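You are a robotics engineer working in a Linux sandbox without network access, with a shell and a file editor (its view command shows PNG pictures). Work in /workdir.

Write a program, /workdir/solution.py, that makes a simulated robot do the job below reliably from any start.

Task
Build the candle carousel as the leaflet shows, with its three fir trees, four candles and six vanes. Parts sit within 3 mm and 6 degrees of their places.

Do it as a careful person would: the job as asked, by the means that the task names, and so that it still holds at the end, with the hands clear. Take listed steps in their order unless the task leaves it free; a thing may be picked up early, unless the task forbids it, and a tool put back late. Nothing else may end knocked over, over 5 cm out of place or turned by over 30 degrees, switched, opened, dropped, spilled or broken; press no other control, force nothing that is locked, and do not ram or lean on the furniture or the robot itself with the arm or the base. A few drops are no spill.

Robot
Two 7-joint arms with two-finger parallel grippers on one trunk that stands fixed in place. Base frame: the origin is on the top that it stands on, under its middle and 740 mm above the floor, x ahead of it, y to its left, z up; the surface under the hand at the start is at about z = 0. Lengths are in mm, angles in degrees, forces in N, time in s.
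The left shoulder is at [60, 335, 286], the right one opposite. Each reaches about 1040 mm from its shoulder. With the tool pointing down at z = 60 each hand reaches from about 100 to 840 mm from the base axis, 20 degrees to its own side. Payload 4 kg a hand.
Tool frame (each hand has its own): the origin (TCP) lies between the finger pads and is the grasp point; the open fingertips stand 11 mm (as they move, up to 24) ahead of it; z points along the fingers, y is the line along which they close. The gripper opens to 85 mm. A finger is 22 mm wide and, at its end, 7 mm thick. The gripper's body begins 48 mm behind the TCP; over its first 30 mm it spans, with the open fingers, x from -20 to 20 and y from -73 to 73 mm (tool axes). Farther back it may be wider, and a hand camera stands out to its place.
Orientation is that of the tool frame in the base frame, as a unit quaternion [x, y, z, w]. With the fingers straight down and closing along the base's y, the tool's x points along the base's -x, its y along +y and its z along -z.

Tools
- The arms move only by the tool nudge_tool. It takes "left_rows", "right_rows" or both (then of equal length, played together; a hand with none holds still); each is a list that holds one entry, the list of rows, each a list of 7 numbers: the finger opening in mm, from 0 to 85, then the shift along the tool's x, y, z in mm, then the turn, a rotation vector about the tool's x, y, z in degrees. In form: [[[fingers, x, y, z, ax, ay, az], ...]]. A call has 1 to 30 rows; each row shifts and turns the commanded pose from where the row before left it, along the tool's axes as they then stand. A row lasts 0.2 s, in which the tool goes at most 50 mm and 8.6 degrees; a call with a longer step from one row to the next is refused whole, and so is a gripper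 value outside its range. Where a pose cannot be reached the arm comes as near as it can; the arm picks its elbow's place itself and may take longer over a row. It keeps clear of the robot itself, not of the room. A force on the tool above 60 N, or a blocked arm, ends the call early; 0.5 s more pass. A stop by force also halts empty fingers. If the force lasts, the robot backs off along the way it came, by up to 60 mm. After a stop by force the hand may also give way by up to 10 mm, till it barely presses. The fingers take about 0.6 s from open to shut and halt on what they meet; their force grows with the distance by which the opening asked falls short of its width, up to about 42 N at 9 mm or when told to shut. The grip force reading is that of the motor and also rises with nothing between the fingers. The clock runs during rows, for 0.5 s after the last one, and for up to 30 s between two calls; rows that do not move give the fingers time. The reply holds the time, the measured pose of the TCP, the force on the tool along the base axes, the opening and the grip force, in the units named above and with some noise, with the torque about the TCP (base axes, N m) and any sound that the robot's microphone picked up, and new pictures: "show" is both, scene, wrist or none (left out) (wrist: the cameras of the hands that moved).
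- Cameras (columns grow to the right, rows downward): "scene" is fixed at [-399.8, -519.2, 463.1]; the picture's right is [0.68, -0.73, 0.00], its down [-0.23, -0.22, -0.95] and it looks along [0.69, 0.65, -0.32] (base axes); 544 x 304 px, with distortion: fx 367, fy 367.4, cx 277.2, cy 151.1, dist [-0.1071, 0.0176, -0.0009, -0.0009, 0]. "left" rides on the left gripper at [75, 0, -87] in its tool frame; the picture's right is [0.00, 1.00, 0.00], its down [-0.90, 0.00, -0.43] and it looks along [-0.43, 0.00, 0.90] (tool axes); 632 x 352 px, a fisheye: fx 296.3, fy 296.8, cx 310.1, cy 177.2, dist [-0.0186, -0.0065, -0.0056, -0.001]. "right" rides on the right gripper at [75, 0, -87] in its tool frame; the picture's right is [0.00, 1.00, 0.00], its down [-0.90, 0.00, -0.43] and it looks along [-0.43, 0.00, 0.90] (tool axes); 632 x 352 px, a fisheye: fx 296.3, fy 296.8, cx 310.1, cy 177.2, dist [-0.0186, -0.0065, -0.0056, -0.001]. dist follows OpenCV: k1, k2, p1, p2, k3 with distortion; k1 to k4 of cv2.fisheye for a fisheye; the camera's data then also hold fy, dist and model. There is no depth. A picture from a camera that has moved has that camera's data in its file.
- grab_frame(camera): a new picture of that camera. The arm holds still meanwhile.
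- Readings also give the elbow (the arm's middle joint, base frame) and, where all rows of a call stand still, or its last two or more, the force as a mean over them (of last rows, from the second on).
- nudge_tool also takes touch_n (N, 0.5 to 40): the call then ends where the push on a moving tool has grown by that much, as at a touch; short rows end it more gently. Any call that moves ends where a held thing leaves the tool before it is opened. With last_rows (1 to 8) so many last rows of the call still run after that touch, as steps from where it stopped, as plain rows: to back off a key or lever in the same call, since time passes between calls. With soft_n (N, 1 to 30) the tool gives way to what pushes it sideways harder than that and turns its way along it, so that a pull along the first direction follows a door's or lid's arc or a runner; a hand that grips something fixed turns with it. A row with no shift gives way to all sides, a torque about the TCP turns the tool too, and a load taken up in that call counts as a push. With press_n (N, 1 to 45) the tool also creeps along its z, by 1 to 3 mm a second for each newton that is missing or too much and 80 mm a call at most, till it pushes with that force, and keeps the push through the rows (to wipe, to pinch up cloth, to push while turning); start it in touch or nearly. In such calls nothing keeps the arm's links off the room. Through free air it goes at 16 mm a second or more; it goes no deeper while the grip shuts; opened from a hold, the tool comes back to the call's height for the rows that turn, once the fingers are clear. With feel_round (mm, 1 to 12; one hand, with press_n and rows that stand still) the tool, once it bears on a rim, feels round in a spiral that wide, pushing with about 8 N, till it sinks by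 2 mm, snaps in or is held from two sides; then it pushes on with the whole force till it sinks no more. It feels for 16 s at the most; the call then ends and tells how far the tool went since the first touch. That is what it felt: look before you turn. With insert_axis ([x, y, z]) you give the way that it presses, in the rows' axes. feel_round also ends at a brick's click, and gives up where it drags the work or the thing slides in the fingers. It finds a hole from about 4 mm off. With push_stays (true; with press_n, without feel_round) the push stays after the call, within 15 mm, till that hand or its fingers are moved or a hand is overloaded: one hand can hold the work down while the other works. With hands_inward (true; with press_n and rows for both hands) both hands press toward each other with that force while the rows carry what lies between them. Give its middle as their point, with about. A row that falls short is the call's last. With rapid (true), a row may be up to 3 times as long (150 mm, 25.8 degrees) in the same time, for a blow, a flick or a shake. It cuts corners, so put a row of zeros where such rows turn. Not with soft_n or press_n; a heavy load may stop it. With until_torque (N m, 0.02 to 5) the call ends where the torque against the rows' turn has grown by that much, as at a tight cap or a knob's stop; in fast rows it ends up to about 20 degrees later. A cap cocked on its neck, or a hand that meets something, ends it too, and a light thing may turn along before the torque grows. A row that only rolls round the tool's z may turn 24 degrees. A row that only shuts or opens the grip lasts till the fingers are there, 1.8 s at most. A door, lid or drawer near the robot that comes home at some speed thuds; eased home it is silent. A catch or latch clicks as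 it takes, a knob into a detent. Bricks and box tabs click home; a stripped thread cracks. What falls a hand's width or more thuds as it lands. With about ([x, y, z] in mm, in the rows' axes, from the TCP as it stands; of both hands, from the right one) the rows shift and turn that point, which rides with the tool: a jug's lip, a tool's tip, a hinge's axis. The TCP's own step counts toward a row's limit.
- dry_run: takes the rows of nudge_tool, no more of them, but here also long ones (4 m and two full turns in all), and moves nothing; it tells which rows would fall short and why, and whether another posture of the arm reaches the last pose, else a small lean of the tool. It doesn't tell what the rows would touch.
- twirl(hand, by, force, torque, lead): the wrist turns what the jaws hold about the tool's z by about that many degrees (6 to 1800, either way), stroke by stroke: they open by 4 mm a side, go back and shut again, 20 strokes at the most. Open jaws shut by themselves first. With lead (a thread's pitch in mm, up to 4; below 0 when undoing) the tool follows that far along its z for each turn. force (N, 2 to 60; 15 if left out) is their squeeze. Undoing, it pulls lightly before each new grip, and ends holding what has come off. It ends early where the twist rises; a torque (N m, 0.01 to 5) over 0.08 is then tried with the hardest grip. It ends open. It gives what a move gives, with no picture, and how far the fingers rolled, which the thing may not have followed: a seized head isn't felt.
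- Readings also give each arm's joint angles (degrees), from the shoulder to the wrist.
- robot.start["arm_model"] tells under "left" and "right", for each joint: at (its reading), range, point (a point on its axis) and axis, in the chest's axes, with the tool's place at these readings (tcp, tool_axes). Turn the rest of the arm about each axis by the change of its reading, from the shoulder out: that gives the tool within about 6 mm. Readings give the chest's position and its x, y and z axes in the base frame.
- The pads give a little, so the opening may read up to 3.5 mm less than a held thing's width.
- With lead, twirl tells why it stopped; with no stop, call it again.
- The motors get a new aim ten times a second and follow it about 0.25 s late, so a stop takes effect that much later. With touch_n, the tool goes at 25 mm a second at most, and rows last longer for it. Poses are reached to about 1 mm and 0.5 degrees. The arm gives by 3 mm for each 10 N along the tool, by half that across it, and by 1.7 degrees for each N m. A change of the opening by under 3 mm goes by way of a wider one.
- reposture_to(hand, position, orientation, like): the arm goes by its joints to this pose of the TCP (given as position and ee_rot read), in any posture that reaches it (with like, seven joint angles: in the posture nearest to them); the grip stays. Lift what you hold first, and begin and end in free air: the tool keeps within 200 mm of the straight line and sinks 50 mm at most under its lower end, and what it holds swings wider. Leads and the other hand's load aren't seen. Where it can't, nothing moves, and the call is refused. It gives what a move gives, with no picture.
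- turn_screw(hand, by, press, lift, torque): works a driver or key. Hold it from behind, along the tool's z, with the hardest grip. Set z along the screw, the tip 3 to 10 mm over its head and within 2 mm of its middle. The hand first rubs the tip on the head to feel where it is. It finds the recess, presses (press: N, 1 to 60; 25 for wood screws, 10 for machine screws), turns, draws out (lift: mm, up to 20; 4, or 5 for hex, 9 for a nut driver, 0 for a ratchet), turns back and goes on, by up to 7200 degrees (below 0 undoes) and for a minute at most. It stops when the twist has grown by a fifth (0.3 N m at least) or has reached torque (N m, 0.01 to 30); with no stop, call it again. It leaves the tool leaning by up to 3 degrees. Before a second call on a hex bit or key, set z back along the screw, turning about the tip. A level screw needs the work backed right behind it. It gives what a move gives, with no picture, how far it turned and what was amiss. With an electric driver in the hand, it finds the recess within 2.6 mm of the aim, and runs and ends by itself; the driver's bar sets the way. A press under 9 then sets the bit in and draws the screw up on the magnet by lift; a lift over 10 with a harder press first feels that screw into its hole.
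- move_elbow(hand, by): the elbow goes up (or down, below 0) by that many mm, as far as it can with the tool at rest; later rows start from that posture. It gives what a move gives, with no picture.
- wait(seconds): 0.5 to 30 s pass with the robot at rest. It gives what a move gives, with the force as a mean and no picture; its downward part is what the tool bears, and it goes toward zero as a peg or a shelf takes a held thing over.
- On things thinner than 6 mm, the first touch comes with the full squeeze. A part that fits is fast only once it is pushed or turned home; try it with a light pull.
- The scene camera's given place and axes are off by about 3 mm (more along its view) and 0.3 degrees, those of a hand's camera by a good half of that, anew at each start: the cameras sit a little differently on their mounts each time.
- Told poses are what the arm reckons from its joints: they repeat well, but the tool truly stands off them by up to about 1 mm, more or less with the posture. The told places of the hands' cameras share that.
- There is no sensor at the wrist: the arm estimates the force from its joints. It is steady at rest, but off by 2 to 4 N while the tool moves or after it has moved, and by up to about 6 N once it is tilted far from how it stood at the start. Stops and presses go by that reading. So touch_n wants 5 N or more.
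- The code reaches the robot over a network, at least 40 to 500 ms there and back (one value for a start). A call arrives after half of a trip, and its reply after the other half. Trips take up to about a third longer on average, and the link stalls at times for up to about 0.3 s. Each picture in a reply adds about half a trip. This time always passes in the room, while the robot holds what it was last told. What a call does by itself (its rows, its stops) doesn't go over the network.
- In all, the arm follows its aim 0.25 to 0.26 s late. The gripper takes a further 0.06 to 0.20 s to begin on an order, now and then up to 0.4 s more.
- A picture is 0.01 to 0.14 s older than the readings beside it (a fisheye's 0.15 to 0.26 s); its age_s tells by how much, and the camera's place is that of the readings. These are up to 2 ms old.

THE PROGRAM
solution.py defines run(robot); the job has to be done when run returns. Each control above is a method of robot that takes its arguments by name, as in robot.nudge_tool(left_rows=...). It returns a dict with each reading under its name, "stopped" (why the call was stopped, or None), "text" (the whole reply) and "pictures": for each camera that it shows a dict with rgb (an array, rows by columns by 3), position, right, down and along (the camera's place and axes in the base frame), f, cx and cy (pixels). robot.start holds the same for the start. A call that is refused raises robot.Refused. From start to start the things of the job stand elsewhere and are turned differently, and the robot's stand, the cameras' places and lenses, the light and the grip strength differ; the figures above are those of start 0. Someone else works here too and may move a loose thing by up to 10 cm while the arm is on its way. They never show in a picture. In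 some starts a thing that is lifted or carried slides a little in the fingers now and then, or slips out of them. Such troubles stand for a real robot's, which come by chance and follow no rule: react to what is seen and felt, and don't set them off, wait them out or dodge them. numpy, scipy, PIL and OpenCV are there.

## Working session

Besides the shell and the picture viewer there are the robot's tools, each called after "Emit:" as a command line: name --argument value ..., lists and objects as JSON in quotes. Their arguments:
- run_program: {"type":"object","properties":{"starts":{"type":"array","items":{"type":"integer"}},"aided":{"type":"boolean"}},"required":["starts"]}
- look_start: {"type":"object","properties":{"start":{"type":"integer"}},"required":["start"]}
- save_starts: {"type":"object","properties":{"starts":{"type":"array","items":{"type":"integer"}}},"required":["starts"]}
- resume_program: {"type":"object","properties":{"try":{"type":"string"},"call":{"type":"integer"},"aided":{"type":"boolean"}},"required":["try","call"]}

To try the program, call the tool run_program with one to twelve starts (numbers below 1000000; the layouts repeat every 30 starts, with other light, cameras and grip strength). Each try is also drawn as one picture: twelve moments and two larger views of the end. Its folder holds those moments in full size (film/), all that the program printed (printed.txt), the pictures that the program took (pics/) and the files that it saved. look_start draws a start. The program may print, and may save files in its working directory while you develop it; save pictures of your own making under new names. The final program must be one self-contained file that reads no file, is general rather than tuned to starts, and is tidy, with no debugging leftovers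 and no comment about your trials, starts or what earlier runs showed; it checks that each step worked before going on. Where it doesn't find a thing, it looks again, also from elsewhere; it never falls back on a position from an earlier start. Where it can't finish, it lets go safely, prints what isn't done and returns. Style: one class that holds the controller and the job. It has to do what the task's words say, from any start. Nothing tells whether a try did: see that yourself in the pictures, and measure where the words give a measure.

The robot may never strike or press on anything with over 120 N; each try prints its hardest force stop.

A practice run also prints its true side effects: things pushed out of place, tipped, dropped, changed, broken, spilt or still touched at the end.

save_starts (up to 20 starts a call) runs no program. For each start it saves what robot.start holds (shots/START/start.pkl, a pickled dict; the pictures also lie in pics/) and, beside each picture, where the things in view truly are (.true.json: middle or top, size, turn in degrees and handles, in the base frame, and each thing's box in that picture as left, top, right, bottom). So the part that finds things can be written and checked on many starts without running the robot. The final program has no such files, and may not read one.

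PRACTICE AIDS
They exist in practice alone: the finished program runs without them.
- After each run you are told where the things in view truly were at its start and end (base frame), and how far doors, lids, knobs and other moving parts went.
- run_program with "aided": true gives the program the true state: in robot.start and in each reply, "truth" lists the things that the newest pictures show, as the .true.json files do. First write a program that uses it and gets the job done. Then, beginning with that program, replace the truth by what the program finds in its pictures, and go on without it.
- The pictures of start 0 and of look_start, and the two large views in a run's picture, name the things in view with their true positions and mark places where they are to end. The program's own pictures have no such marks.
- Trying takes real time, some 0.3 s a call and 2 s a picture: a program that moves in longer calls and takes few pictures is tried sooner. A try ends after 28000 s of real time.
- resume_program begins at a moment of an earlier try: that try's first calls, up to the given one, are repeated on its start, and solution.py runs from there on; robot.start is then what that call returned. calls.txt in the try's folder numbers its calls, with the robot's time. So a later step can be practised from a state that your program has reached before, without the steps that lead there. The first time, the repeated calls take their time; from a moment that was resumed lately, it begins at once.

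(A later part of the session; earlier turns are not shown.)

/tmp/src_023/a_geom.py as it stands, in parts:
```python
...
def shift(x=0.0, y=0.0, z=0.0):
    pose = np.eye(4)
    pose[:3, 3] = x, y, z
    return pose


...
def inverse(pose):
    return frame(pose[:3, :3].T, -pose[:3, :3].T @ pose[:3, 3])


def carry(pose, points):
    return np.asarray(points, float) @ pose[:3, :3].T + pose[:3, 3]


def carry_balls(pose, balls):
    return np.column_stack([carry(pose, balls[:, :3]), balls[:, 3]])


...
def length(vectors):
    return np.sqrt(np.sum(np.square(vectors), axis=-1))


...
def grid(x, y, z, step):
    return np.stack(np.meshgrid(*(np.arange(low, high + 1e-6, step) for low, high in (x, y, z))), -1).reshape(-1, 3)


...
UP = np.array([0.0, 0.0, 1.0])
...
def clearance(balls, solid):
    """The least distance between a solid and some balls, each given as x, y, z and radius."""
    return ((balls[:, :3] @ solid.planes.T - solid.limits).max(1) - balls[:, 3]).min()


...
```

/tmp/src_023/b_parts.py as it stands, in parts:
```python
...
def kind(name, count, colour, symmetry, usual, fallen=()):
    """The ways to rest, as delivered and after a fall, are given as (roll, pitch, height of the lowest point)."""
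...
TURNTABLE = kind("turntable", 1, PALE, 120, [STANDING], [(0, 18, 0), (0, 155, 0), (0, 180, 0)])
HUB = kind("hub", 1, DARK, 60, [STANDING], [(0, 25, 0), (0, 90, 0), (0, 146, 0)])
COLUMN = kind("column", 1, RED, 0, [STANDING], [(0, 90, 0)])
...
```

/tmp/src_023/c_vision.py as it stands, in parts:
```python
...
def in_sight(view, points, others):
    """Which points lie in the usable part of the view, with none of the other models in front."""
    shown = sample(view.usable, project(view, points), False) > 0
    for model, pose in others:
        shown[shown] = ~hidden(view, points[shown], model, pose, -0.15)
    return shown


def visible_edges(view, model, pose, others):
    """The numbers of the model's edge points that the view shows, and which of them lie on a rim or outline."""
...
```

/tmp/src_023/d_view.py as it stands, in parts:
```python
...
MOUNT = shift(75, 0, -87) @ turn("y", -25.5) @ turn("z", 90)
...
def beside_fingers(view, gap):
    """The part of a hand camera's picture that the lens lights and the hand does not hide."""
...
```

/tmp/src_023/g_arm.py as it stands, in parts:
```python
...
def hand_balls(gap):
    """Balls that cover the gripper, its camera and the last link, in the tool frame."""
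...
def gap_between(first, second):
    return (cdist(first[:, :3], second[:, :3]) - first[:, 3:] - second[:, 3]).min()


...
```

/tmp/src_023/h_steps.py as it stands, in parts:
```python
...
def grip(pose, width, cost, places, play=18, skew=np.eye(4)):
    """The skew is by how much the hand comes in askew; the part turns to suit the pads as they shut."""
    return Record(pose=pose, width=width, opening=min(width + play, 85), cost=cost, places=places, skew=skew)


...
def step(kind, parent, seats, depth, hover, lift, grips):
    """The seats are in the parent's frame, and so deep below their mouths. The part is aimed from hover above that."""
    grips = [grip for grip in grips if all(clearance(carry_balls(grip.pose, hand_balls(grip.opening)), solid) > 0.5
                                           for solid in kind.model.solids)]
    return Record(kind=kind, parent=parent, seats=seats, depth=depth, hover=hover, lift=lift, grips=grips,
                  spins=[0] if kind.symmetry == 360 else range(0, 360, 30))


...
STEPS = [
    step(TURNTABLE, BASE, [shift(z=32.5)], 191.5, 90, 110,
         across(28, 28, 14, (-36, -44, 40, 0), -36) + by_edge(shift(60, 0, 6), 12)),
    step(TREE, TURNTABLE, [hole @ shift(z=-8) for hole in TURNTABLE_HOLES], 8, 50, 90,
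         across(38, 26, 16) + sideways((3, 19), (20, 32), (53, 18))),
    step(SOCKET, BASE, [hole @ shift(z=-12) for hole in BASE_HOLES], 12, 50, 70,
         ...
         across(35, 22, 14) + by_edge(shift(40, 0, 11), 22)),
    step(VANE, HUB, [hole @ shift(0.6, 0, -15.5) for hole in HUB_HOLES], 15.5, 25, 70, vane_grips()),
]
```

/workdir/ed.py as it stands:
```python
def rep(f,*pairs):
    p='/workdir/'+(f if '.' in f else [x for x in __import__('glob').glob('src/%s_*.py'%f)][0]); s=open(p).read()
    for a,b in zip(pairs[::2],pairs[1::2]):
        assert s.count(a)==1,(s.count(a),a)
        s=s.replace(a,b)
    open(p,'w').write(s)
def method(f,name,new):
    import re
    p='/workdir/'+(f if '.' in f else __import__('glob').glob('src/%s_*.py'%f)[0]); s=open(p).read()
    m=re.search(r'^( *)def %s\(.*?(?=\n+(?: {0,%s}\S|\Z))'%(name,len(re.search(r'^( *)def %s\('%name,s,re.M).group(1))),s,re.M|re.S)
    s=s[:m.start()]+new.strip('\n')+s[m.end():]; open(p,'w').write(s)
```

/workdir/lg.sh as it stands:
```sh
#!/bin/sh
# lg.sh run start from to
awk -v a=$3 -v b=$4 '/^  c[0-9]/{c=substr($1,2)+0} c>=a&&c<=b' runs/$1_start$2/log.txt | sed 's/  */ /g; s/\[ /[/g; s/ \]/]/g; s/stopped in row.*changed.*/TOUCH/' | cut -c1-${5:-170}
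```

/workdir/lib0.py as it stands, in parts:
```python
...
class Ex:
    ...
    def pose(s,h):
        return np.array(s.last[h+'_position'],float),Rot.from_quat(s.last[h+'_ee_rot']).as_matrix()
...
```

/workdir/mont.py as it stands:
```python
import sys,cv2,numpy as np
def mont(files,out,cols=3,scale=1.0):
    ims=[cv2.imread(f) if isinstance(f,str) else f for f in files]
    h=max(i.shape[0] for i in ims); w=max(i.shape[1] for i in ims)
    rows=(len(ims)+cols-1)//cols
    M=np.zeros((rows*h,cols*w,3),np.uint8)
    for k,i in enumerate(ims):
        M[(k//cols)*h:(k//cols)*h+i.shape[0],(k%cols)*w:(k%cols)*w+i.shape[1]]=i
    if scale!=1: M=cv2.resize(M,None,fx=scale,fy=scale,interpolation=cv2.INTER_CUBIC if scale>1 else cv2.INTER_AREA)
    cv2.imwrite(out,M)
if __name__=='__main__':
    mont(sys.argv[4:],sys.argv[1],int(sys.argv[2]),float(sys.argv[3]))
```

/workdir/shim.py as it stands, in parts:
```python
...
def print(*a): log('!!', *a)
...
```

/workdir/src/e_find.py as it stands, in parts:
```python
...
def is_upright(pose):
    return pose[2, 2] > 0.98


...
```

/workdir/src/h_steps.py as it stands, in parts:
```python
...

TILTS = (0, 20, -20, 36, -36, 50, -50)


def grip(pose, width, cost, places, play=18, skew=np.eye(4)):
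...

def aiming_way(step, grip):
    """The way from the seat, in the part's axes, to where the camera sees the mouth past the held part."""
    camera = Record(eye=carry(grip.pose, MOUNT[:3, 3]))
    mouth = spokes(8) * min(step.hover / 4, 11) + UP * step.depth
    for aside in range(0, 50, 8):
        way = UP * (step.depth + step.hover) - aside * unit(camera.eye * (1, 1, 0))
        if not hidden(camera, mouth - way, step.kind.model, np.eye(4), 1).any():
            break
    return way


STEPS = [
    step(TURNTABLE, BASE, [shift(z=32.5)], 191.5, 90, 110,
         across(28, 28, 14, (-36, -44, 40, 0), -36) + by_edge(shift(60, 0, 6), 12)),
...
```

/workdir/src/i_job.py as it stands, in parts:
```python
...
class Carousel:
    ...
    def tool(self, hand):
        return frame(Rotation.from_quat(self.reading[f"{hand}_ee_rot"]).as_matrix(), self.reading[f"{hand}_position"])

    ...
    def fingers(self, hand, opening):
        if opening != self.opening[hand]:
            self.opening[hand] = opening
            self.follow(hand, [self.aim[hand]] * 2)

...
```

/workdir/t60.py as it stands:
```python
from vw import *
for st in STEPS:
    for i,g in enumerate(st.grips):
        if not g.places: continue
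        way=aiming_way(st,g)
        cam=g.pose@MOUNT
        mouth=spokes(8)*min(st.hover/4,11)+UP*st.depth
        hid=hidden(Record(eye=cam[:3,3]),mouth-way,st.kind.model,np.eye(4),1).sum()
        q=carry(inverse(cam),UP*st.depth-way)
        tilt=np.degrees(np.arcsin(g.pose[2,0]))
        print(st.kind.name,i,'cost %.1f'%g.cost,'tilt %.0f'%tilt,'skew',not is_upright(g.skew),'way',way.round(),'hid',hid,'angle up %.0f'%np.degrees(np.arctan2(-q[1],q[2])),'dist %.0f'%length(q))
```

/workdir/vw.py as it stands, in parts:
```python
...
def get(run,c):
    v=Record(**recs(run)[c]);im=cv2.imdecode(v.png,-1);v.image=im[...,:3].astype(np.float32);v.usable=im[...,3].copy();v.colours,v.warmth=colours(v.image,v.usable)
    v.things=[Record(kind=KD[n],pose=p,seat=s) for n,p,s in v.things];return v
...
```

```bash
cd /workdir && cat src/c_vision.py src/e_find.py; sed -n 75,100p src/d_view.py; cat ed.py
```

```text
# ---------------------------------------------------------------- pictures


def lens(view, angle):
    square = angle * angle
    return 1 + square * (view.dist[0] + square * (view.dist[1] + square * (view.dist[2] + square * view.dist[3])))


def project(view, points):
    local = (points - view.eye) @ view.axes
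    aside = np.maximum(np.hypot(local[..., 0], local[..., 1]), 1e-9)
    angle = np.arctan2(aside, local[..., 2])
    return view.centre + view.focal * local[..., :2] * (angle * lens(view, np.minimum(angle, 1.25)) / aside)[..., None]


def sample(image, pixels, smooth=True):
    pixels = np.asarray(pixels, np.float32)
    count = pixels.size // 2
    rows = np.resize(pixels, (count // 256 + 1, 256, 2))
    values = cv2.remap(image, rows, None, cv2.INTER_LINEAR if smooth else cv2.INTER_NEAREST)
    return values.reshape(-1, *image.shape[2:])[:count].reshape(pixels.shape[:-1] + image.shape[2:])


def hidden(view, points, model, pose, margin):
    """Which points the model, grown by the margin, hides from the camera."""
    back = inverse(pose)
    eye = carry(back, view.eye)
    rays = carry(back, points) - eye
    covered = np.zeros(len(points), bool)
    near = length(np.cross(unit(rays), model.middle - eye)) < model.radius + margin
    if near.any():
        for solid in model.solids:
            rate = rays[near] @ solid.normals.T + 1e-12
            reach = (solid.offsets + margin - solid.normals @ eye) / rate
            covered[near] |= np.where(rate < 0, reach, 0).max(1) < np.minimum(np.where(rate > 0, reach, 1).min(1), 1)
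    return covered


def in_sight(view, points, others):
    """Which points lie in the usable part of the view, with none of the other models in front."""
    shown = sample(view.usable, project(view, points), False) > 0
    for model, pose in others:
        shown[shown] = ~hidden(view, points[shown], model, pose, -0.15)
    return shown


def visible_edges(view, model, pose, others):
    """The numbers of the model's edge points that the view shows, and which of them lie on a rim or outline."""
    edges = model.edges
    toward = carry(inverse(pose), view.eye) - edges[:, :3]
    first, second = (toward * edges[:, 6:9]).sum(1) > 0, (toward * edges[:, 9:]).sum(1) > 0
    sharp = model.is_hole | ((edges[:, 6:9] * edges[:, 9:]).sum(1) < 0.5)
    chosen = np.flatnonzero((first != second) | (first & sharp))
    chosen = chosen[in_sight(view, carry(pose, edges[chosen, :3]), [(model, pose), *others])]
    return chosen, (model.is_hole | (first != second))[chosen]


def find_edges(view, points, directions, reach):
    """Looks across each edge, up to reach pixels to either side: the normals, offsets and contrasts found."""
    pixels = project(view, points)
    along = unit(project(view, points + 0.1 * directions) - pixels)
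    across = along[:, ::-1] * (1, -1)
    steps = np.arange(-2 * reach - 3, 2 * reach + 4) / 2
    line = pixels[:, None] + steps[:, None] * across[:, None]
    colours = sum(sample(view.image, line + k * along[:, None]) for k in (-1, 0, 1)) / 3
    slope = length(ndimage.gaussian_filter1d(colours, 1.3, axis=1, order=1, mode="nearest"))
    left, middle, right = slope[:, 2:-4], slope[:, 3:-3], slope[:, 4:-2]
    merit = np.where((middle >= left) & (middle > right), middle, 0) * np.exp(-(steps[3:-3] / reach) ** 2)
    best = np.arange(len(points)), merit.argmax(1)
    between_steps = (right - left)[best] / np.maximum(2 * (2 * middle - left - right)[best], 1e-6)
    brightness = colours[:, 3:-3].mean(2)[best]
    contrast = np.where(merit[best] > 0, middle[best], 0) / (0.6 + 0.022 * brightness)
    return across, steps[3:-3][best[1]] + np.clip(between_steps, -1, 1) / 2, contrast


def fit(views, model, pose, slack, others=(), axes=np.eye(3), reaches=(6, 4, 2, 2)):
    """Moves the model until its edges lie on those of the views.

    The slack tells how far it may well be off: three shifts along the given axes and three turns about them.
    Returns the pose and the share of its rims and outline that the views bear out.
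    """
    slack = np.maximum(slack, 1e-3) * np.array([1, 1, 1, np.pi / 180, np.pi / 180, np.pi / 180])
    moved, support = np.zeros(6), 0.0
    for reach in reaches:
        middle = carry(pose, model.middle)
        found = []
        for view in views:
            chosen, outline = visible_edges(view, model, pose, others)
            if len(chosen) < 8:
                continue
            points = carry(pose, model.edges[chosen, :3])
            across, offsets, contrast = find_edges(view, points, model.edges[chosen, 3:6] @ pose[:3, :3].T, reach)
            pulls = ((project(view, points[:, None] + 0.1 * np.eye(3)) - project(view, points)[:, None])
                     * across[:, None]).sum(2) * 10
            rates = np.hstack([pulls @ axes, np.cross(points - middle, pulls) @ axes])
            found.append((rates, offsets, contrast, outline))
        if not found:
            return pose, 0.0
        rates, offsets, contrast, outline = map(np.concatenate, zip(*found))
        trust = np.clip(contrast / 3, 0, 1) ** 2 * np.where(outline, 1.0, 0.5)
        step = np.zeros(6)
        for scale in (reach, reach / 2, reach / 4, reach / 4):
            weights = 2 * trust / (1 + ((offsets - rates @ step) / scale) ** 2) ** 2
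            step = np.linalg.solve((rates.T * weights) @ rates + np.diag(slack ** -2),
                                   (rates.T * weights) @ offsets - moved / slack ** 2)
        moved += step
        spin = Rotation.from_rotvec(axes @ step[3:]).as_matrix()
        pose = frame(spin, middle + axes @ step[:3] - spin @ middle) @ pose
        agrees = (np.abs(offsets - rates @ step) < 0.9) & (contrast > 1)
        support = agrees[outline].sum() / max(outline.sum(), 12)
    return pose, support


def best_fit(fits):
    return max(fits, key=lambda result: result[1])


# ---------------------------------------------------------------- finding things

LEVEL, LEANING = (6, 6, 0.7, 0, 0, 10), (6, 6, 6, 10, 10, 10)
LEAST_MERIT, FAIR_MERIT = 0.2, 0.35


def silhouette(view, model, pose):
    mask = np.zeros(view.usable.shape, np.uint8)
    if between(unit(carry(pose, model.middle) - view.eye), view.axes[:, 2]) > 75:
        return mask
    return fill(view, mask, [carry(pose, solid.corners) for solid in model.solids])


def new_thing(kind, pose, merit, seat=None):
    return Record(kind=kind, pose=pose, merit=merit, seat=seat, failures=[])


def floor_of(thing):
    """The height of what the thing rests on."""
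    height = carry(thing.pose, thing.kind.model.cloud)[:, 2].min()
    return height if height > 2.5 else 0


def stands_in(thing, rack):
    foot = carry(inverse(rack.pose), thing.pose[:3, 3])
    return clearance(as_balls([foot], 0), rack.kind.model.solids[0]) < -3


def between_pads(tool, model, pose):
    pads = carry_balls(inverse(pose) @ tool, as_balls(grid((-7.5, 7.5), (0, 0), (-9, 21), 3), 0))
    return any(clearance(pads, solid) < 0 for solid in model.solids)


def solids_of(things):
    return [(thing.kind.model, thing.pose) for thing in things]


def unexplained(view, things):
    """The usable pixels, less those that show one of the things."""
    free = view.usable > 0
    for thing in things:
        outline = cv2.dilate(silhouette(view, thing.kind.model, thing.pose), np.ones((5, 5), np.uint8))
        free &= (outline == 0) | (view.colours != thing.kind.colour)
    return free


def likeness(views, frees, kind, pose):
    """From 0 to 1: how well the patches of the kind's colour match its outline at this pose."""
    coloured, areas = np.zeros(2), np.array([30.0, 10.0])
    for view, free in zip(views, frees):
        outline = silhouette(view, kind.model, pose)
        around = cv2.dilate(outline, np.ones((11, 11), np.uint8)) > cv2.dilate(outline, np.ones((5, 5), np.uint8))
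        for number, region in enumerate((outline > 0, around)):
            coloured[number] += np.count_nonzero(view.colours[region & free] == kind.colour)
            areas[number] += 0.8 * np.count_nonzero(free[region]) + 0.2 * np.count_nonzero(view.usable[region])
    inside, outside = coloured / areas
    return inside * (1 - outside) ** 2


def colours_shown(views, kind, pose, others):
    """The colours at those of the kind's inner points that are in sight at this pose."""
    points = carry(pose, kind.model.inner)
    return np.concatenate([sample(view.colours, project(view, points), False)[in_sight(view, points, others)]
                           for view in views])


def spin(pose, angle):
    return pose @ turn("z", angle)


def is_upright(pose):
    return pose[2, 2] > 0.98


def hole_turn(views, kind, pose, others, riders):
    """Turns a disc about its axis to where the pictures show the rims of its holes, and the parts that ride in them."""
    rims = kind.model.edges[kind.model.is_hole]
    angles = np.arange(-kind.symmetry / 2, kind.symmetry / 2, 120 / length(rims[:, :2]).max())
    merits = -np.abs(angles) / 5
    points = np.vstack([carry(spin(pose, angle), rims[:, :3]) for angle in angles])
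    directions = np.vstack([rims[:, 3:6] @ spin(pose, angle)[:3, :3].T for angle in angles])
    for view in views:
        _, offsets, contrast = find_edges(view, points, directions, 3)
        evidence = np.minimum(contrast, 4) * np.exp(-offsets ** 2 / 4) - 1
        merits += (evidence * in_sight(view, points, others)).reshape(len(angles), -1).sum(1)
    for rider, (number, angle) in product(riders, enumerate(angles)):
        shown = colours_shown(views, rider.kind, spin(pose, angle) @ rider.seat.pose, [])
        merits[number] += np.where(shown == rider.kind.colour, 0.5, -0.5).sum()
    return spin(pose, angles[merits.argmax()])


def settle(views, kind, pose, others, slack, reach, riders=()):
    """Fits a thing that rests somewhere near this pose; returns the pose and the support of its edges."""
    reaches, starts = (reach, reach, 4, 2, 2), [pose]
    if is_upright(pose) and kind.symmetry < 180:
        pose, support = fit(views, kind.model, pose, (*slack[:5], 0), others, reaches=reaches)
        if not (kind.symmetry and slack[5]):
            return pose, support
        reaches, starts = (3, 2), [hole_turn(views, kind, pose, others, riders)]
    elif kind is CANDLE:
        starts.append(pose @ shift(*2 * kind.model.middle) @ turn("x", 180))
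    return best_fit(fit(views, kind.model, start, slack, others, reaches=reaches) for start in starts)


def settle_loose(views, kind, pose, things):
    """Fits a thing that rests among these others; returns the pose and its merit."""
    pose, support = settle(views, kind, pose, solids_of(things), LEVEL, 12)
    return pose, support * likeness(views, [unexplained(view, things) for view in views], kind, pose)


def settle_seated(views, kind, pose, others, turns=True, riders=()):
    """Fits a part of the carousel, with or without its turn about its axis; returns the pose and its merit."""
    pose, support = settle(views, kind, pose, others, (2, 2, 1, 0, 0, 3 * turns), 8, riders)
    matches = colours_shown(views, kind, pose, others) == kind.colour
    return pose, (support + (matches.sum() + 0.5) / (len(matches) + 1)) ** 2 / 4


def with_lean(views, kind, pose, others):
    """The pose, leaning if the pictures bear that out far better."""
    _, upright = fit(views, kind.model, pose, (2, 2, 2, 2, 2, 3), others)
    starts = [spin(pose, angle) @ turn("x", 20) @ turn("z", -angle) for angle in range(0, 360, 60)]
    leaning, support = best_fit(fit(views, kind.model, start, LEANING, others, reaches=(8, 6, 4, 2, 2))
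                                for start in starts)
    return leaning if support > upright + 0.22 else pose


def first_guesses(views, frees, kind, rest, places, count):
    """The places and turns at which most of the kind's inner points fall on its colour, and few around it."""
    model = kind.model
    rest = shift(*-carry(rest, model.middle)[:2]) @ rest
    signs = [cv2.GaussianBlur(np.where(free, view.colours == kind.colour, 0.25).astype(np.float32), (0, 0), 1.5)
             for view, free in zip(views, frees)]
    middles = [project(view, places + carry(rest, model.middle)) for view in views]
    seen = np.array([sample(view.usable, pixels, False) for view, pixels in zip(views, middles)])
    weights = seen / np.array([length(places - view.eye) ** 2 for view in views])
    weights /= weights.sum(0) + 1e-12
    likely = sum(weight * sample(cv2.dilate(sign, np.ones((7, 7), np.uint8)), pixels)
                 for weight, sign, pixels in zip(weights, signs, middles)) > 0.5
    places, weights = places[likely], weights[:, likely]
    is_round = abs(rest[2, 2]) > 0.98 and kind.symmetry < 180
    poses = [turn("z", angle) @ rest for angle in ([0] if is_round else range(0, 360, 10))]
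    outward = spokes(12) @ rest[:3, :3]
    probes = np.vstack([model.inner, model.cloud[(model.cloud @ outward.T).argmax(0)] + 9 * outward])
    worth = np.repeat([1 / len(model.inner), -0.6 / len(outward)], [len(model.inner), len(outward)])
    merits = np.zeros((len(places), len(poses)))
    for (view, sign, weight), (number, pose) in product(zip(views, signs, weights), enumerate(poses)):
        counts = weight > 0
        pixels = project(view, places[counts, None] + carry(pose, probes))
        merits[counts, number] += weight[counts] * (sample(sign, pixels) @ worth)
    guesses = []
    while len(guesses) < count and merits.size and merits.max() > 0.3:
        place, number = np.unravel_index(merits.argmax(), merits.shape)
        guesses.append(shift(*places[place]) @ poses[number])
        alike = np.abs(wrap((np.arange(len(poses)) - number) * 10)) < 90
        merits[np.ix_(length(places - places[place]) < 0.5 * model.radius, alike)] = 0
    return guesses


def buried(model, pose, things):
    """Whether the model would lie inside one of the things for the most part."""
    for thing in things:
        points = carry(inverse(thing.pose) @ pose, model.inner)
        if any((points @ solid.normals.T < solid.offsets).all(1).mean() > 0.45 for solid in thing.kind.model.solids):
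            return True
    return False


def search(views, kind, rests, places, known, count, slack=LEVEL):
    """Finds up to so many things of a kind, apart from the known ones, that rest in these ways on these places."""
    frees = [unexplained(view, known) for view in views]
    guesses = [pose for rest in rests for pose in first_guesses(views, frees, kind, rest, places, 4 * count + 12)
               if not buried(kind.model, pose, known) and likeness(views, frees, kind, pose) > 0.25]
    fits = [settle(views, kind, pose, solids_of(known), slack, reach)
            for pose in guesses for reach in ((6, 12, 20) if kind.count == 1 else (6,))]
    candidates = [(pose, support) for pose, support in fits if carry(pose, kind.model.cloud)[:, 2].min() > -5]
    found = []
    while candidates and len(found) < count:
        merits = [support * likeness(views, frees, kind, pose) for pose, support in candidates]
        if max(merits) < LEAST_MERIT:
            break
        found.append(new_thing(kind, candidates.pop(np.argmax(merits))[0], max(merits)))
        frees = [free & unexplained(view, found[-1:]) for view, free in zip(views, frees)]
    return found


def on_top(places, things):
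    """Those of the places on the table that a wide thing covers, raised to its top."""
    tops = [places[:0]]
    for thing in things:
        body = thing.kind.model.solids[0]
        raised = places + UP * carry(thing.pose, body.corners)[:, 2].max()
        covered = (carry(inverse(thing.pose), raised - UP) @ body.normals.T < body.offsets).all(1)
        if np.ptp(body.corners[:, 1]) > 40:
            tops.append(raised[covered])
    return np.vstack(tops)


def search_fallen(views, kind, places, known):
    """The best thing of a kind that lies level on the table or on another thing, and the best that leans."""
    places, rests = np.vstack([places, on_top(places, known)]), kind.usual + kind.fallen
    level, leaning = (search(views, kind, rests, places, known, 1, slack) for slack in (LEVEL, LEANING))
    for thing in leaning:
        thing.merit *= 0.88 - min(between(thing.pose[2, :3], rest[2, :3]) for rest in rests) / 150
    return level + leaning


    tool = frame(left @ right @ MOUNT[:3, :3].T, position)
    view = Record(image=np.asarray(picture["rgb"], np.float32), tool=tool, axes=left @ right,
                  eye=carry(tool, MOUNT[:3, 3] + offset), centre=np.array([picture["cx"], picture["cy"]]) - 0.5,
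                  focal=np.array([picture["f"], picture["fy"]]), dist=picture["dist"])
    view.usable = beside_fingers(view, gap)
    for ball in balls:
        ray = unit(ball[:3] - view.eye)
        if between(ray, view.axes[:, 2]) < 75:
            rim = unit(np.cross(spokes(12) @ view.axes.T, ray))
            fill(view, view.usable, [ball[:3] + (ball[3] + 2) * rim], value=0)
    view.colours, view.warmth = colours(view.image, view.usable)
    return view


def mount_offset(picture):
    """How far a hand camera sits from its told place, from where its picture shows the open pads."""
    edges = np.vstack([edge_line(*np.multiply(ends, (1, side, 1)), -UP, -UP, spacing)
                       for ends, spacing in zip(PAD_EDGES, (1.4, 1.6, 0.8, 3.1)) for side in (1, -1)])
    pads = Record(solids=[], edges=edges, is_hole=np.ones(len(edges), bool), middle=np.zeros(3), radius=0)
    view = make_view(picture, np.zeros(3), 85, np.zeros(3))
    view.eye, view.axes, view.usable = MOUNT[:3, 3], MOUNT[:3, :3], np.ones_like(view.usable)
    fits = [fit([view], pads, shift(*start), (3, 3, 3, 0, 0, 0), reaches=(12, 8, 5, 3, 2, 2))
            for start in [(0, 0, 0), *product((-2, 2), (-1.5, 1.5), (-2, 2))]]
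    return -best_fit(fits)[0][:3, 3]


def rep(f,*pairs):
    p='/workdir/'+(f if '.' in f else [x for x in __import__('glob').glob('src/%s_*.py'%f)][0]); s=open(p).read()
    for a,b in zip(pairs[::2],pairs[1::2]):
        assert s.count(a)==1,(s.count(a),a)
        s=s.replace(a,b)
    open(p,'w').write(s)
def method(f,name,new):
    import re
    p='/workdir/'+(f if '.' in f else __import__('glob').glob('src/%s_*.py'%f)[0]); s=open(p).read()
    m=re.search(r'^( *)def %s\(.*?(?=\n+(?: {0,%s}\S|\Z))'%(name,len(re.search(r'^( *)def %s\('%name,s,re.M).group(1))),s,re.M|re.S)
    s=s[:m.start()]+new.strip('\n')+s[m.end():]; open(p,'w').write(s)
```

```bash
cd /workdir && sh lg.sh 025 202 606 660 150 | grep -v ' rep ' ; python3 vw.py 025:202 566 578 579 587 606 607
```

```text
 c606 look l
 grip vane merit 0.75 at [12.8 -21.2 30.7] d [-0.2 0.2 -0.] [-0.2 -0.3 -0.4]
 c607 look r
 c608 1197s r gl [389.7 -254.6 206.9] err [-0.5 0.1 -0.1] F [-7.4 -1.8 -3.3] gap 24.8 
 c609 1200s r gl {'touch_n': 9} [384.6 -203. 176.5] err [0.6 0.7 0.4] F [-6. -2.3 -2.7] gap 24.8 
 c610 1201s r gl [384.6 -203. 176.5] err [0.1 0.2 -0.3] F [-8.5 -1.9 -4.3] gap 3.2 
 c611 1203s l gl [408.3 -136.8 151.] err [-0.1 0.2 0.2] F [0. -0.5 -1.] gap 29.2 
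 c612 1204s l gl [361.6 -114.4 181.4] err [0.1 0.5 0.] F [1. -1.4 -0.9] gap 29.2 
 c613 look r
 grip vane merit 0.70 at [51.4 16.8 83.9] d [0.9 -0.7 -0.3] [0.1 0.2 -0.5]
MEET right ['[381.3 -127.3 123.1] [22.5 -13.8 -150.]', '[427.3 -60.5 97.] [45.8 24.8 157.8]'] cpu 0.6
 noroute right [-25. 38.1 -3.4 120.1 -53.7 71.1 58.7] [6.3 25.8 0. 127.7 -59.1 38.8 71.3] [] arm -10 goal -10
!! Setback: the vane left the right hand
SEEK vane [435.2 -75.1 57.1] [-134.4 -24.6 22.2]
 c622 1225s r gl [465. -115.1 310.] err [-0.2 -0.3 0.2] F [-1.8 -1.4 -1.2] gap 84.8 
 c623 look r
 c625 look r
 c627 look r
 c630 look r
SEEK got 0.84 [381.7 -96.5 4.4] [140.8 -5.1 -82.] cpu 11
PICK vane [447.7 388.7 4.8] left grip 70 [425.5 374.5 29.9] [-11.6 5.1 172.] cost 1.9 cpu 0.4
 c631 1249s l gl [484.4 330. 732.3] err [-0.2 0.4 -0.4] F [-0.5 0. -1.1] gap 26.5 
 c635 look l
 locate vane merit 0.87 [449.4 390.4 4.8] [168.2 -5.1 -82.] d [1.7 1.7 -0.] [-0. 0.2 -0.]
 c636 1256s l gl [427.1 376.3 99.9] err [-0.3 -0.1 0.] F [0.7 -1.4 -0.6] gap 26.0 
 c637 1260s l gl {'touch_n': 9} [427.1 376.3 29.9] err [-0.6 -0.3 0.1] F [0.9 -1. -1.8] gap 26.0 
 c638 1262s l gl [427.1 376.3 29.9] err [-0.7 -0.2 0.2] F [0.7 -0.8 -1.6] gap 13.2 
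 c639 1263s l gl [427.1 376.3 99.9] err [-0.4 -0.1 0.4] F [-0.3 -0.1 -0.8] gap 0.0 
!! Setback: the vane left the left hand
SEEK vane [449. 390.5 75.4] [168.3 -4.9 -82.2]
 drift 152 [-1.4 5.8 3.7 105.5 -26.6 73. 104.] [0 -15 0 70 0 62 0]
!! Setback: the right hand did not get to its goal: stopped (left hand): the held thing left the tool; the commanded pose is now the measured one
SEEK vane [449. 390.5 75.4] [168.3 -4.9 -82.2]
 c646 1283s l gl [465. 350.5 310.] err [0.2 0. -0.3] F [-1.4 -0.9 0.5] gap 85.2 
 c647 look l
 c649 look l
 c652 look l
 c654 look l
SEEK got 0.81 [446.1 369.9 4.1] [159.2 -5.1 -82.] cpu 13
PICK vane [446.1 369.9 4.1] left grip 76 [421.9 359.4 29.2] [159.2 -5.1 -172.] cost 2.1 cpu 0.5
 c655 1310s l gl [395. 240.5 310.] err [-0.1 0.2 -0.1] F [-1.8 0.3 0.] gap 26.0 
 c658 look l
 locate vane merit 0.80 [447.6 370.2 4.4] [159.3 -5.1 -82.] d [1.6 0.3 0.3] [0. -0. 0.]
 c659 1316s l gl [423.4 359.7 99.4] err [-0.2 -0.3 -0.3] F [-0.6 -1.6 -0.1] gap 26.0 
 c660 1320s l gl {'touch_n': 9} [423.4 359.7 29.4] err [-0.4 -1.1 -0.2] F [0.7 -2.3 0.7] gap 26.0 
```

View /workdir/v/a.png

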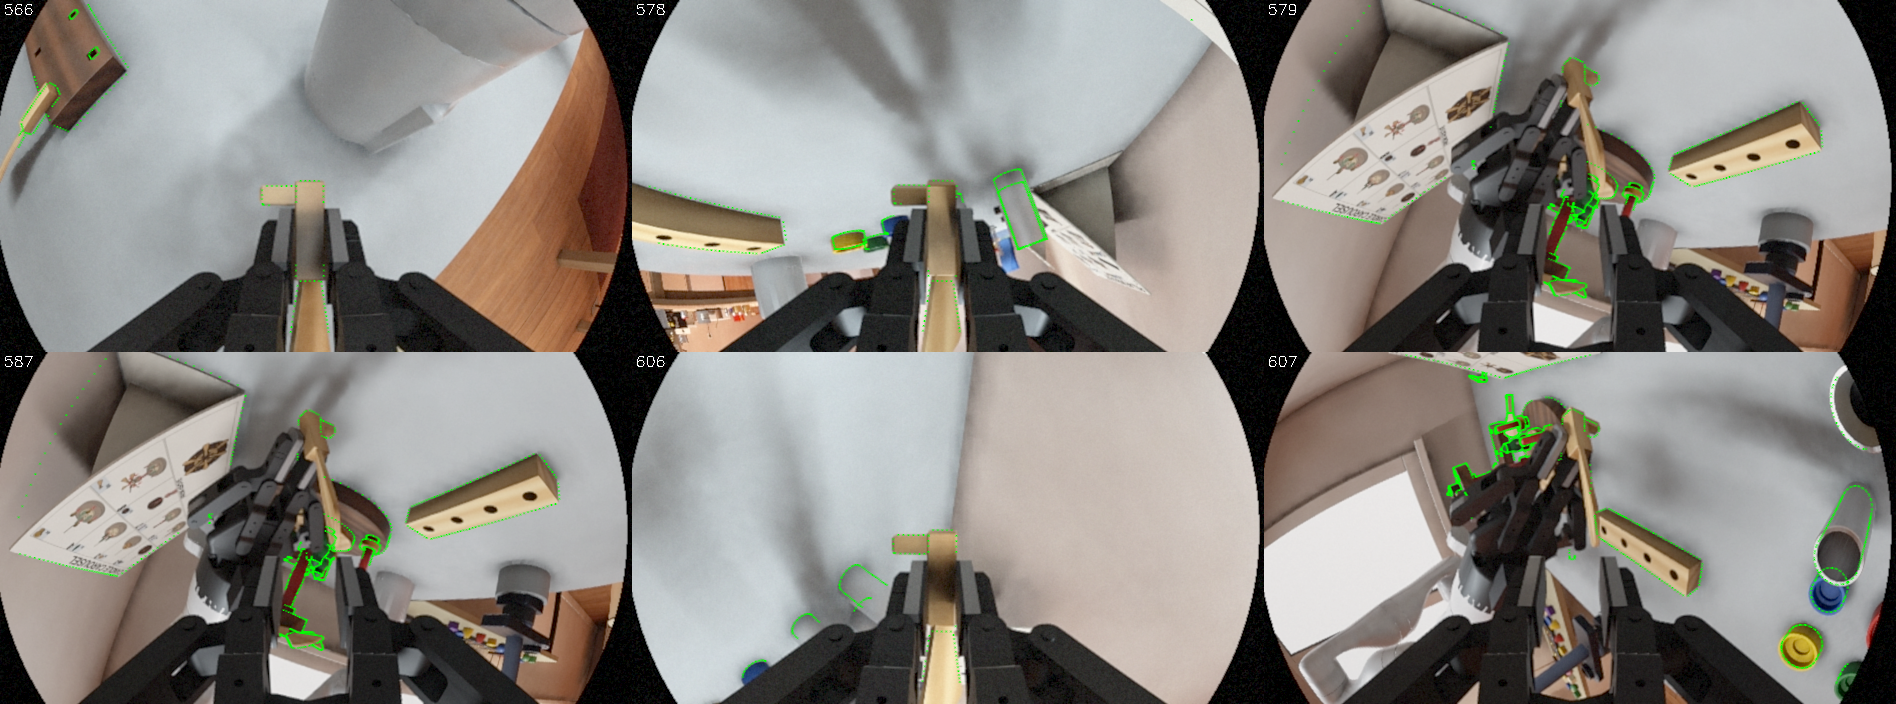

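```bash
cd /workdir && cp -r src /tmp/src_025 && cat > e1.py <<'EOF'
from ed import *
method('h','aiming_way','''
def aiming_way(step, grip):
    """The way from the seat, in the part's axes, to where the camera sees the mouth past the part and the fingers."""
    camera, hand = grip.pose @ MOUNT, carry_balls(grip.pose, hand_balls(round(grip.width)))
    for aside in ASIDES:
        mouth = -aside - UP * step.hover
        _, down, along = carry(inverse(camera), mouth)
        sight = np.linspace((*camera[:3, 3], 0), (*mouth, min(step.hover / 4, 11)), 40)[10:]
        if (abs(down) < 0.47 * along and gap_between(sight, hand) > 0
                and all(clearance(sight, solid) > 0 for solid in step.kind.model.solids)):
            return aside + UP * (step.depth + step.hover)
    return UP * (step.depth + step.hover)
''')
rep('h','TILTS = (0, 20, -20, 36, -36, 50, -50)\n','TILTS = (0, 20, -20, 36, -36, 50, -50)\nASIDES = sorted(grid((-48, 48), (0, 64), (0, 0), 8), key=lambda aside: length(aside * (1, 1.3, 1)))\n')
EOF
python3 e1.py; time python3 t60.py | grep -v "skew True" ; python3 t60.py | sed -n '53,66p'
```

```text
turntable 0 cost 0.0 tilt -36 skew False way [  0.   0. 282.] hid 0 angle up 24 dist 197
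turntable 1 cost 0.7 tilt -44 skew False way [ 16.   0. 282.] hid 0 angle up 24 dist 197
turntable 2 cost 6.3 tilt 40 skew False way [  0.   0. 282.] hid 8 angle up -13 dist 244
turntable 3 cost 3.0 tilt 0 skew False way [-48.  64. 282.] hid 0 angle up 18 dist 230
tree 0 cost 0.0 tilt 0 skew False way [ 0.  0. 58.] hid 0 angle up 4 dist 205
tree 1 cost 1.7 tilt 20 skew False way [-24.   0.  58.] hid 0 angle up 2 dist 211
tree 2 cost 1.7 tilt -20 skew False way [ 0.  0. 58.] hid 0 angle up 12 dist 191
tree 3 cost 3.0 tilt 36 skew False way [-40.   0.  58.] hid 0 angle up -0 dist 219
tree 4 cost 3.0 tilt -36 skew False way [ 0.  0. 58.] hid 0 angle up 18 dist 176
tree 5 cost 4.2 tilt 50 skew False way [24.  0. 58.] hid 0 angle up -23 dist 212
tree 6 cost 4.2 tilt -50 skew False way [ 0.  0. 58.] hid 0 angle up 23 dist 160
socket 0 cost 0.0 tilt 0 skew False way [ 0.  0. 62.] hid 0 angle up 3 dist 193
socket 1 cost 1.7 tilt 20 skew False way [-16.   0.  62.] hid 0 angle up -1 dist 200
socket 2 cost 1.7 tilt -20 skew False way [ 0.  0. 62.] hid 0 angle up 11 dist 180
socket 3 cost 3.0 tilt 36 skew False way [-32.  16.  62.] hid 0 angle up -2 dist 207
socket 4 cost 3.0 tilt -36 skew False way [ 0.  0. 62.] hid 0 angle up 16 dist 166
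socket 5 cost 4.2 tilt 50 skew False way [24.  0. 62.] hid 0 angle up -23 dist 201
socket 6 cost 4.2 tilt -50 skew False way [ 0.  0. 62.] hid 0 angle up 20 dist 152
candle 0 cost 0.0 tilt 0 skew False way [ 0.  0. 72.] hid 0 angle up 6 dist 220
candle 1 cost 1.7 tilt 20 skew False way [-16.   0.  72.] hid 0 angle up 0 dist 227
candle 2 cost 1.7 tilt -20 skew False way [ 0.  0. 72.] hid 0 angle up 15 dist 204
candle 3 cost 3.0 tilt 36 skew False way [-24.   0.  72.] hid 3 angle up -5 dist 233
candle 4 cost 3.0 tilt -36 skew False way [ 0.  0. 72.] hid 0 angle up 22 dist 187
candle 5 cost 4.2 tilt 50 skew False way [16.  0. 72.] hid 0 angle up -21 dist 229
candle 6 cost 4.2 tilt -50 skew False way [16.  0. 72.] hid 0 angle up 24 dist 181
column 0 cost 0.0 tilt 0 skew False way [-16.   0. 218.] hid 0 angle up 13 dist 269
column 1 cost 1.7 tilt 20 skew False way [-24.   0. 218.] hid 0 angle up 3 dist 282
column 2 cost 1.7 tilt -20 skew False way [  0.   0. 218.] hid 0 angle up 21 dist 253
column 3 cost 3.0 tilt 36 skew False way [-48.   0. 218.] hid 0 angle up -2 dist 291
column 4 cost 3.0 tilt -36 skew False way [ 32.  32. 218.] hid 0 angle up 24 dist 252
column 5 cost 4.2 tilt 50 skew False way [ 24.   0. 218.] hid 1 angle up -24 dist 284
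column 6 cost 4.2 tilt -50 skew False way [  0.   0. 218.] hid 0 angle up 39 dist 210
column 7 cost 4.2 tilt 50 skew False way [ 24.   0. 218.] hid 0 angle up -23 dist 237
column 8 cost 4.2 tilt -50 skew False way [ 24.   0. 218.] hid 0 angle up 25 dist 193
hub 0 cost 0.0 tilt 0 skew False way [-32.   0. 138.] hid 0 angle up 15 dist 230
hub 1 cost 1.7 tilt 20 skew False way [-48.  32. 138.] hid 0 angle up 8 dist 248
hub 2 cost 1.7 tilt -20 skew False way [  0.   0. 138.] hid 0 angle up 17 dist 221
hub 3 cost 3.0 tilt 36 skew False way [  0.   0. 138.] hid 8 angle up -11 dist 251
hub 4 cost 3.0 tilt -36 skew False way [  0.   0. 138.] hid 0 angle up 25 dist 202
hub 5 cost 4.2 tilt 50 skew False way [  0.   0. 138.] hid 8 angle up -18 dist 249
hub 6 cost 4.2 tilt -50 skew False way [ 40.   0. 138.] hid 0 angle up 24 dist 212
vane 0 cost 0.0 tilt 0 skew False way [ 0.  0. 40.] hid 1 angle up 3 dist 166
vane 1 cost 1.7 tilt 20 skew False way [ 8.  0. 40.] hid 0 angle up -1 dist 177
vane 2 cost 1.7 tilt -20 skew False way [ 0.  0. 40.] hid 0 angle up 10 dist 153
vane 3 cost 3.0 tilt 36 skew False way [24.  0. 40.] hid 0 angle up -0 dist 185
vane 4 cost 3.0 tilt -36 skew False way [ 0.  0. 40.] hid 0 angle up 13 dist 141
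vane 5 cost 4.2 tilt 50 skew False way [32. 16. 40.] hid 0 angle up -2 dist 194
vane 6 cost 4.2 tilt -50 skew False way [ 0.  0. 40.] hid 0 angle up 15 dist 131
vane 7 cost 2.0 tilt 0 skew False way [-8. 16. 40.] hid 1 angle up -2 dist 174
vane 8 cost 3.7 tilt 20 skew False way [-24.  24.  40.] hid 0 angle up -4 dist 179
vane 9 cost 3.7 tilt -20 skew False way [ 0. 24. 40.] hid 0 angle up 3 dist 169
vane 10 cost 5.0 tilt 36 skew False way [24.  0. 40.] hid 0 angle up -23 dist 186
vane 11 cost 5.0 tilt -36 skew False way [24. 24. 40.] hid 0 angle up 3 dist 182
vane 12 cost 6.2 tilt 50 skew False way [16.  0. 40.] hid 0 angle up -24 dist 178
vane 13 cost 6.2 tilt -50 skew False way [-48.   0.  40.] hid 0 angle up 21 dist 110
vane 11 cost 5.0 tilt -36 skew False way [24. 24. 40.] hid 0 angle up 3 dist 182
vane 12 cost 6.2 tilt 50 skew False way [16.  0. 40.] hid 0 angle up -24 dist 178
vane 13 cost 6.2 tilt -50 skew False way [-48.   0.  40.] hid 0 angle up 21 dist 110
vane 14 cost 2.8 tilt 0 skew True way [ 8.  0. 40.] hid 0 angle up 9 dist 161
vane 15 cost 4.5 tilt 20 skew True way [16.  0. 40.] hid 0 angle up 4 dist 176
vane 16 cost 4.5 tilt -20 skew True way [ 0.  0. 40.] hid 0 angle up 13 dist 148
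vane 17 cost 5.8 tilt 36 skew True way [ 8. 16. 40.] hid 1 angle up -2 dist 184
vane 18 cost 5.8 tilt -36 skew True way [ 0.  0. 40.] hid 0 angle up 15 dist 135
vane 19 cost 7.0 tilt 50 skew True way [24. 16. 40.] hid 1 angle up -2 dist 194
vane 20 cost 7.0 tilt -50 skew True way [ 0.  0. 40.] hid 0 angle up 17 dist 123
vane 21 cost 2.8 tilt 0 skew True way [-8. 24. 40.] hid 0 angle up -4 dist 179
vane 22 cost 4.5 tilt 20 skew True way [-32.  24.  40.] hid 0 angle up -4 dist 180
vane 23 cost 4.5 tilt -20 skew True way [ 0. 24. 40.] hid 0 angle up 1 dist 176
vane 24 cost 5.8 tilt 36 skew True way [-48.  16.  40.] hid 2 angle up -3 dist 184
real	0m0.837s
user	0m1.149s
sys	0m0.071s
```

```bash
cd /workdir && cat > t61.py <<'EOF'
from vw import *
v0=get('025:206',401)
def nominal(tool,gap):
    cam=tool@MOUNT
    v=Record(image=v0.image,tool=tool,axes=cam[:3,:3],eye=cam[:3,3],centre=v0.centre,focal=v0.focal,dist=v0.dist)
    v.usable=beside_fingers(v,gap);return v
for st in STEPS:
    for i,g in enumerate(st.grips):
        if not g.places or not is_upright(g.skew): continue
        way=aiming_way(st,g)
        part=st.seats[0]@shift(*way); v=nominal(part@g.pose,g.width)
        others=[(st.kind.model,part)]
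        if st.kind in (COLUMN,HUB): others.append((TURNTABLE.model,shift(z=32.5)))
        c,o=visible_edges(v,st.parent.model,np.eye(4),others)
        pts=st.parent.model.edges[c[o],:3]
        inner=in_sight(v,st.parent.model.inner,others).sum()
        print(st.kind.name,i,'tilt %.0f'%np.degrees(np.arcsin(g.pose[2,0])),way.round(),'outline pts',len(pts),'low',(pts[:,2]<31).sum(),'inner',inner)
EOF
sed -i 's/15.5, 25, 70, vane_grips/15.5, 30, 70, vane_grips/' src/h_steps.py; python3 t61.py; grep -h "^PICK \(column\|hub\|turntable\)" runs/0[12]*/log.txt | sed 's/\[[^]]*\]//g' | awk '{print $2,$5}' | sort | uniq -c
```

```text
turntable 0 tilt -36 [  0.   0. 282.] outline pts 81 low 50 inner 5
turntable 1 tilt -44 [ 16.   0. 282.] outline pts 37 low 10 inner 1
turntable 2 tilt 40 [  0.   0. 282.] outline pts 0 low 0 inner 0
turntable 3 tilt 0 [-48.  64. 282.] outline pts 185 low 101 inner 20
tree 0 tilt 0 [ 0.  0. 58.] outline pts 75 low 75 inner 13
tree 1 tilt 20 [-24.   0.  58.] outline pts 70 low 70 inner 14
tree 2 tilt -20 [ 0.  0. 58.] outline pts 152 low 152 inner 20
tree 3 tilt 36 [-40.   0.  58.] outline pts 66 low 66 inner 13
tree 4 tilt -36 [ 0.  0. 58.] outline pts 178 low 172 inner 25
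tree 5 tilt 50 [24.  0. 58.] outline pts 28 low 28 inner 4
tree 6 tilt -50 [ 0.  0. 58.] outline pts 215 low 172 inner 30
socket 0 tilt 0 [ 0.  0. 62.] outline pts 150 low 144 inner 19
socket 1 tilt 20 [-16.   0.  62.] outline pts 81 low 81 inner 14
socket 2 tilt -20 [ 0.  0. 62.] outline pts 186 low 150 inner 24
socket 3 tilt 36 [-32.  16.  62.] outline pts 93 low 81 inner 16
socket 4 tilt -36 [ 0.  0. 62.] outline pts 205 low 163 inner 28
socket 5 tilt 50 [24.  0. 62.] outline pts 57 low 57 inner 7
socket 6 tilt -50 [ 0.  0. 62.] outline pts 231 low 185 inner 28
candle 0 tilt 0 [ 0.  0. 72.] outline pts 69 low 69 inner 30
candle 1 tilt 20 [-16.   0.  72.] outline pts 64 low 64 inner 30
candle 2 tilt -20 [ 0.  0. 72.] outline pts 77 low 77 inner 30
candle 3 tilt 36 [-24.   0.  72.] outline pts 51 low 51 inner 28
candle 4 tilt -36 [ 0.  0. 72.] outline pts 81 low 81 inner 30
candle 5 tilt 50 [16.  0. 72.] outline pts 44 low 44 inner 29
candle 6 tilt -50 [16.  0. 72.] outline pts 85 low 85 inner 30
column 0 tilt 0 [-16.   0. 218.] outline pts 204 low 153 inner 21
column 1 tilt 20 [-24.   0. 218.] outline pts 181 low 130 inner 18
column 2 tilt -20 [  0.   0. 218.] outline pts 136 low 85 inner 12
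column 3 tilt 36 [-48.   0. 218.] outline pts 128 low 85 inner 14
column 4 tilt -36 [ 32.  32. 218.] outline pts 100 low 66 inner 7
column 5 tilt 50 [ 24.   0. 218.] outline pts 69 low 12 inner 1
column 6 tilt -50 [  0.   0. 218.] outline pts 0 low 0 inner 0
column 7 tilt 50 [ 24.   0. 218.] outline pts 53 low 0 inner 0
column 8 tilt -50 [ 24.   0. 218.] outline pts 23 low 0 inner 0
hub 0 tilt 0 [-32.   0. 138.] outline pts 189 low 138 inner 19
hub 1 tilt 20 [-48.  32. 138.] outline pts 142 low 91 inner 17
hub 2 tilt -20 [  0.   0. 138.] outline pts 136 low 85 inner 12
hub 3 tilt 36 [  0.   0. 138.] outline pts 0 low 0 inner 0
hub 4 tilt -36 [  0.   0. 138.] outline pts 73 low 44 inner 5
hub 5 tilt 50 [  0.   0. 138.] outline pts 0 low 0 inner 1
hub 6 tilt -50 [ 40.   0. 138.] outline pts 27 low 0 inner 0
vane 0 tilt 0 [ 0.  0. 46.] outline pts 283 low 200 inner 30
vane 1 tilt 20 [ 8.  0. 46.] outline pts 269 low 181 inner 30
vane 2 tilt -20 [ 0.  0. 46.] outline pts 289 low 208 inner 28
vane 3 tilt 36 [24.  0. 46.] outline pts 299 low 218 inner 30
vane 4 tilt -36 [ 0.  0. 46.] outline pts 259 low 174 inner 25
vane 5 tilt 50 [32. 16. 46.] outline pts 291 low 210 inner 29
vane 6 tilt -50 [ 0.  0. 46.] outline pts 224 low 148 inner 24
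vane 7 tilt 0 [ 0. 24. 46.] outline pts 88 low 88 inner 9
vane 8 tilt 20 [-24.  24.  46.] outline pts 79 low 74 inner 9
vane 9 tilt -20 [ 0. 24. 46.] outline pts 160 low 133 inner 16
vane 10 tilt 36 [24.  0. 46.] outline pts 46 low 37 inner 3
vane 11 tilt -36 [ 0. 32. 46.] outline pts 197 low 121 inner 23
vane 12 tilt 50 [16.  0. 46.] outline pts 33 low 32 inner 1
vane 13 tilt -50 [-40.   0.  46.] outline pts 125 low 125 inner 15
     94 column 0
      1 column 10
      9 column 2
     16 column 4
      1 column 49
      2 column 5
      1 column 6
      2 column 71
      2 column 8
     99 hub 0
      2 hub 1
      3 hub 2
      2 hub 3
      6 hub 7
      9 hub 8
    120 turntable 0
```

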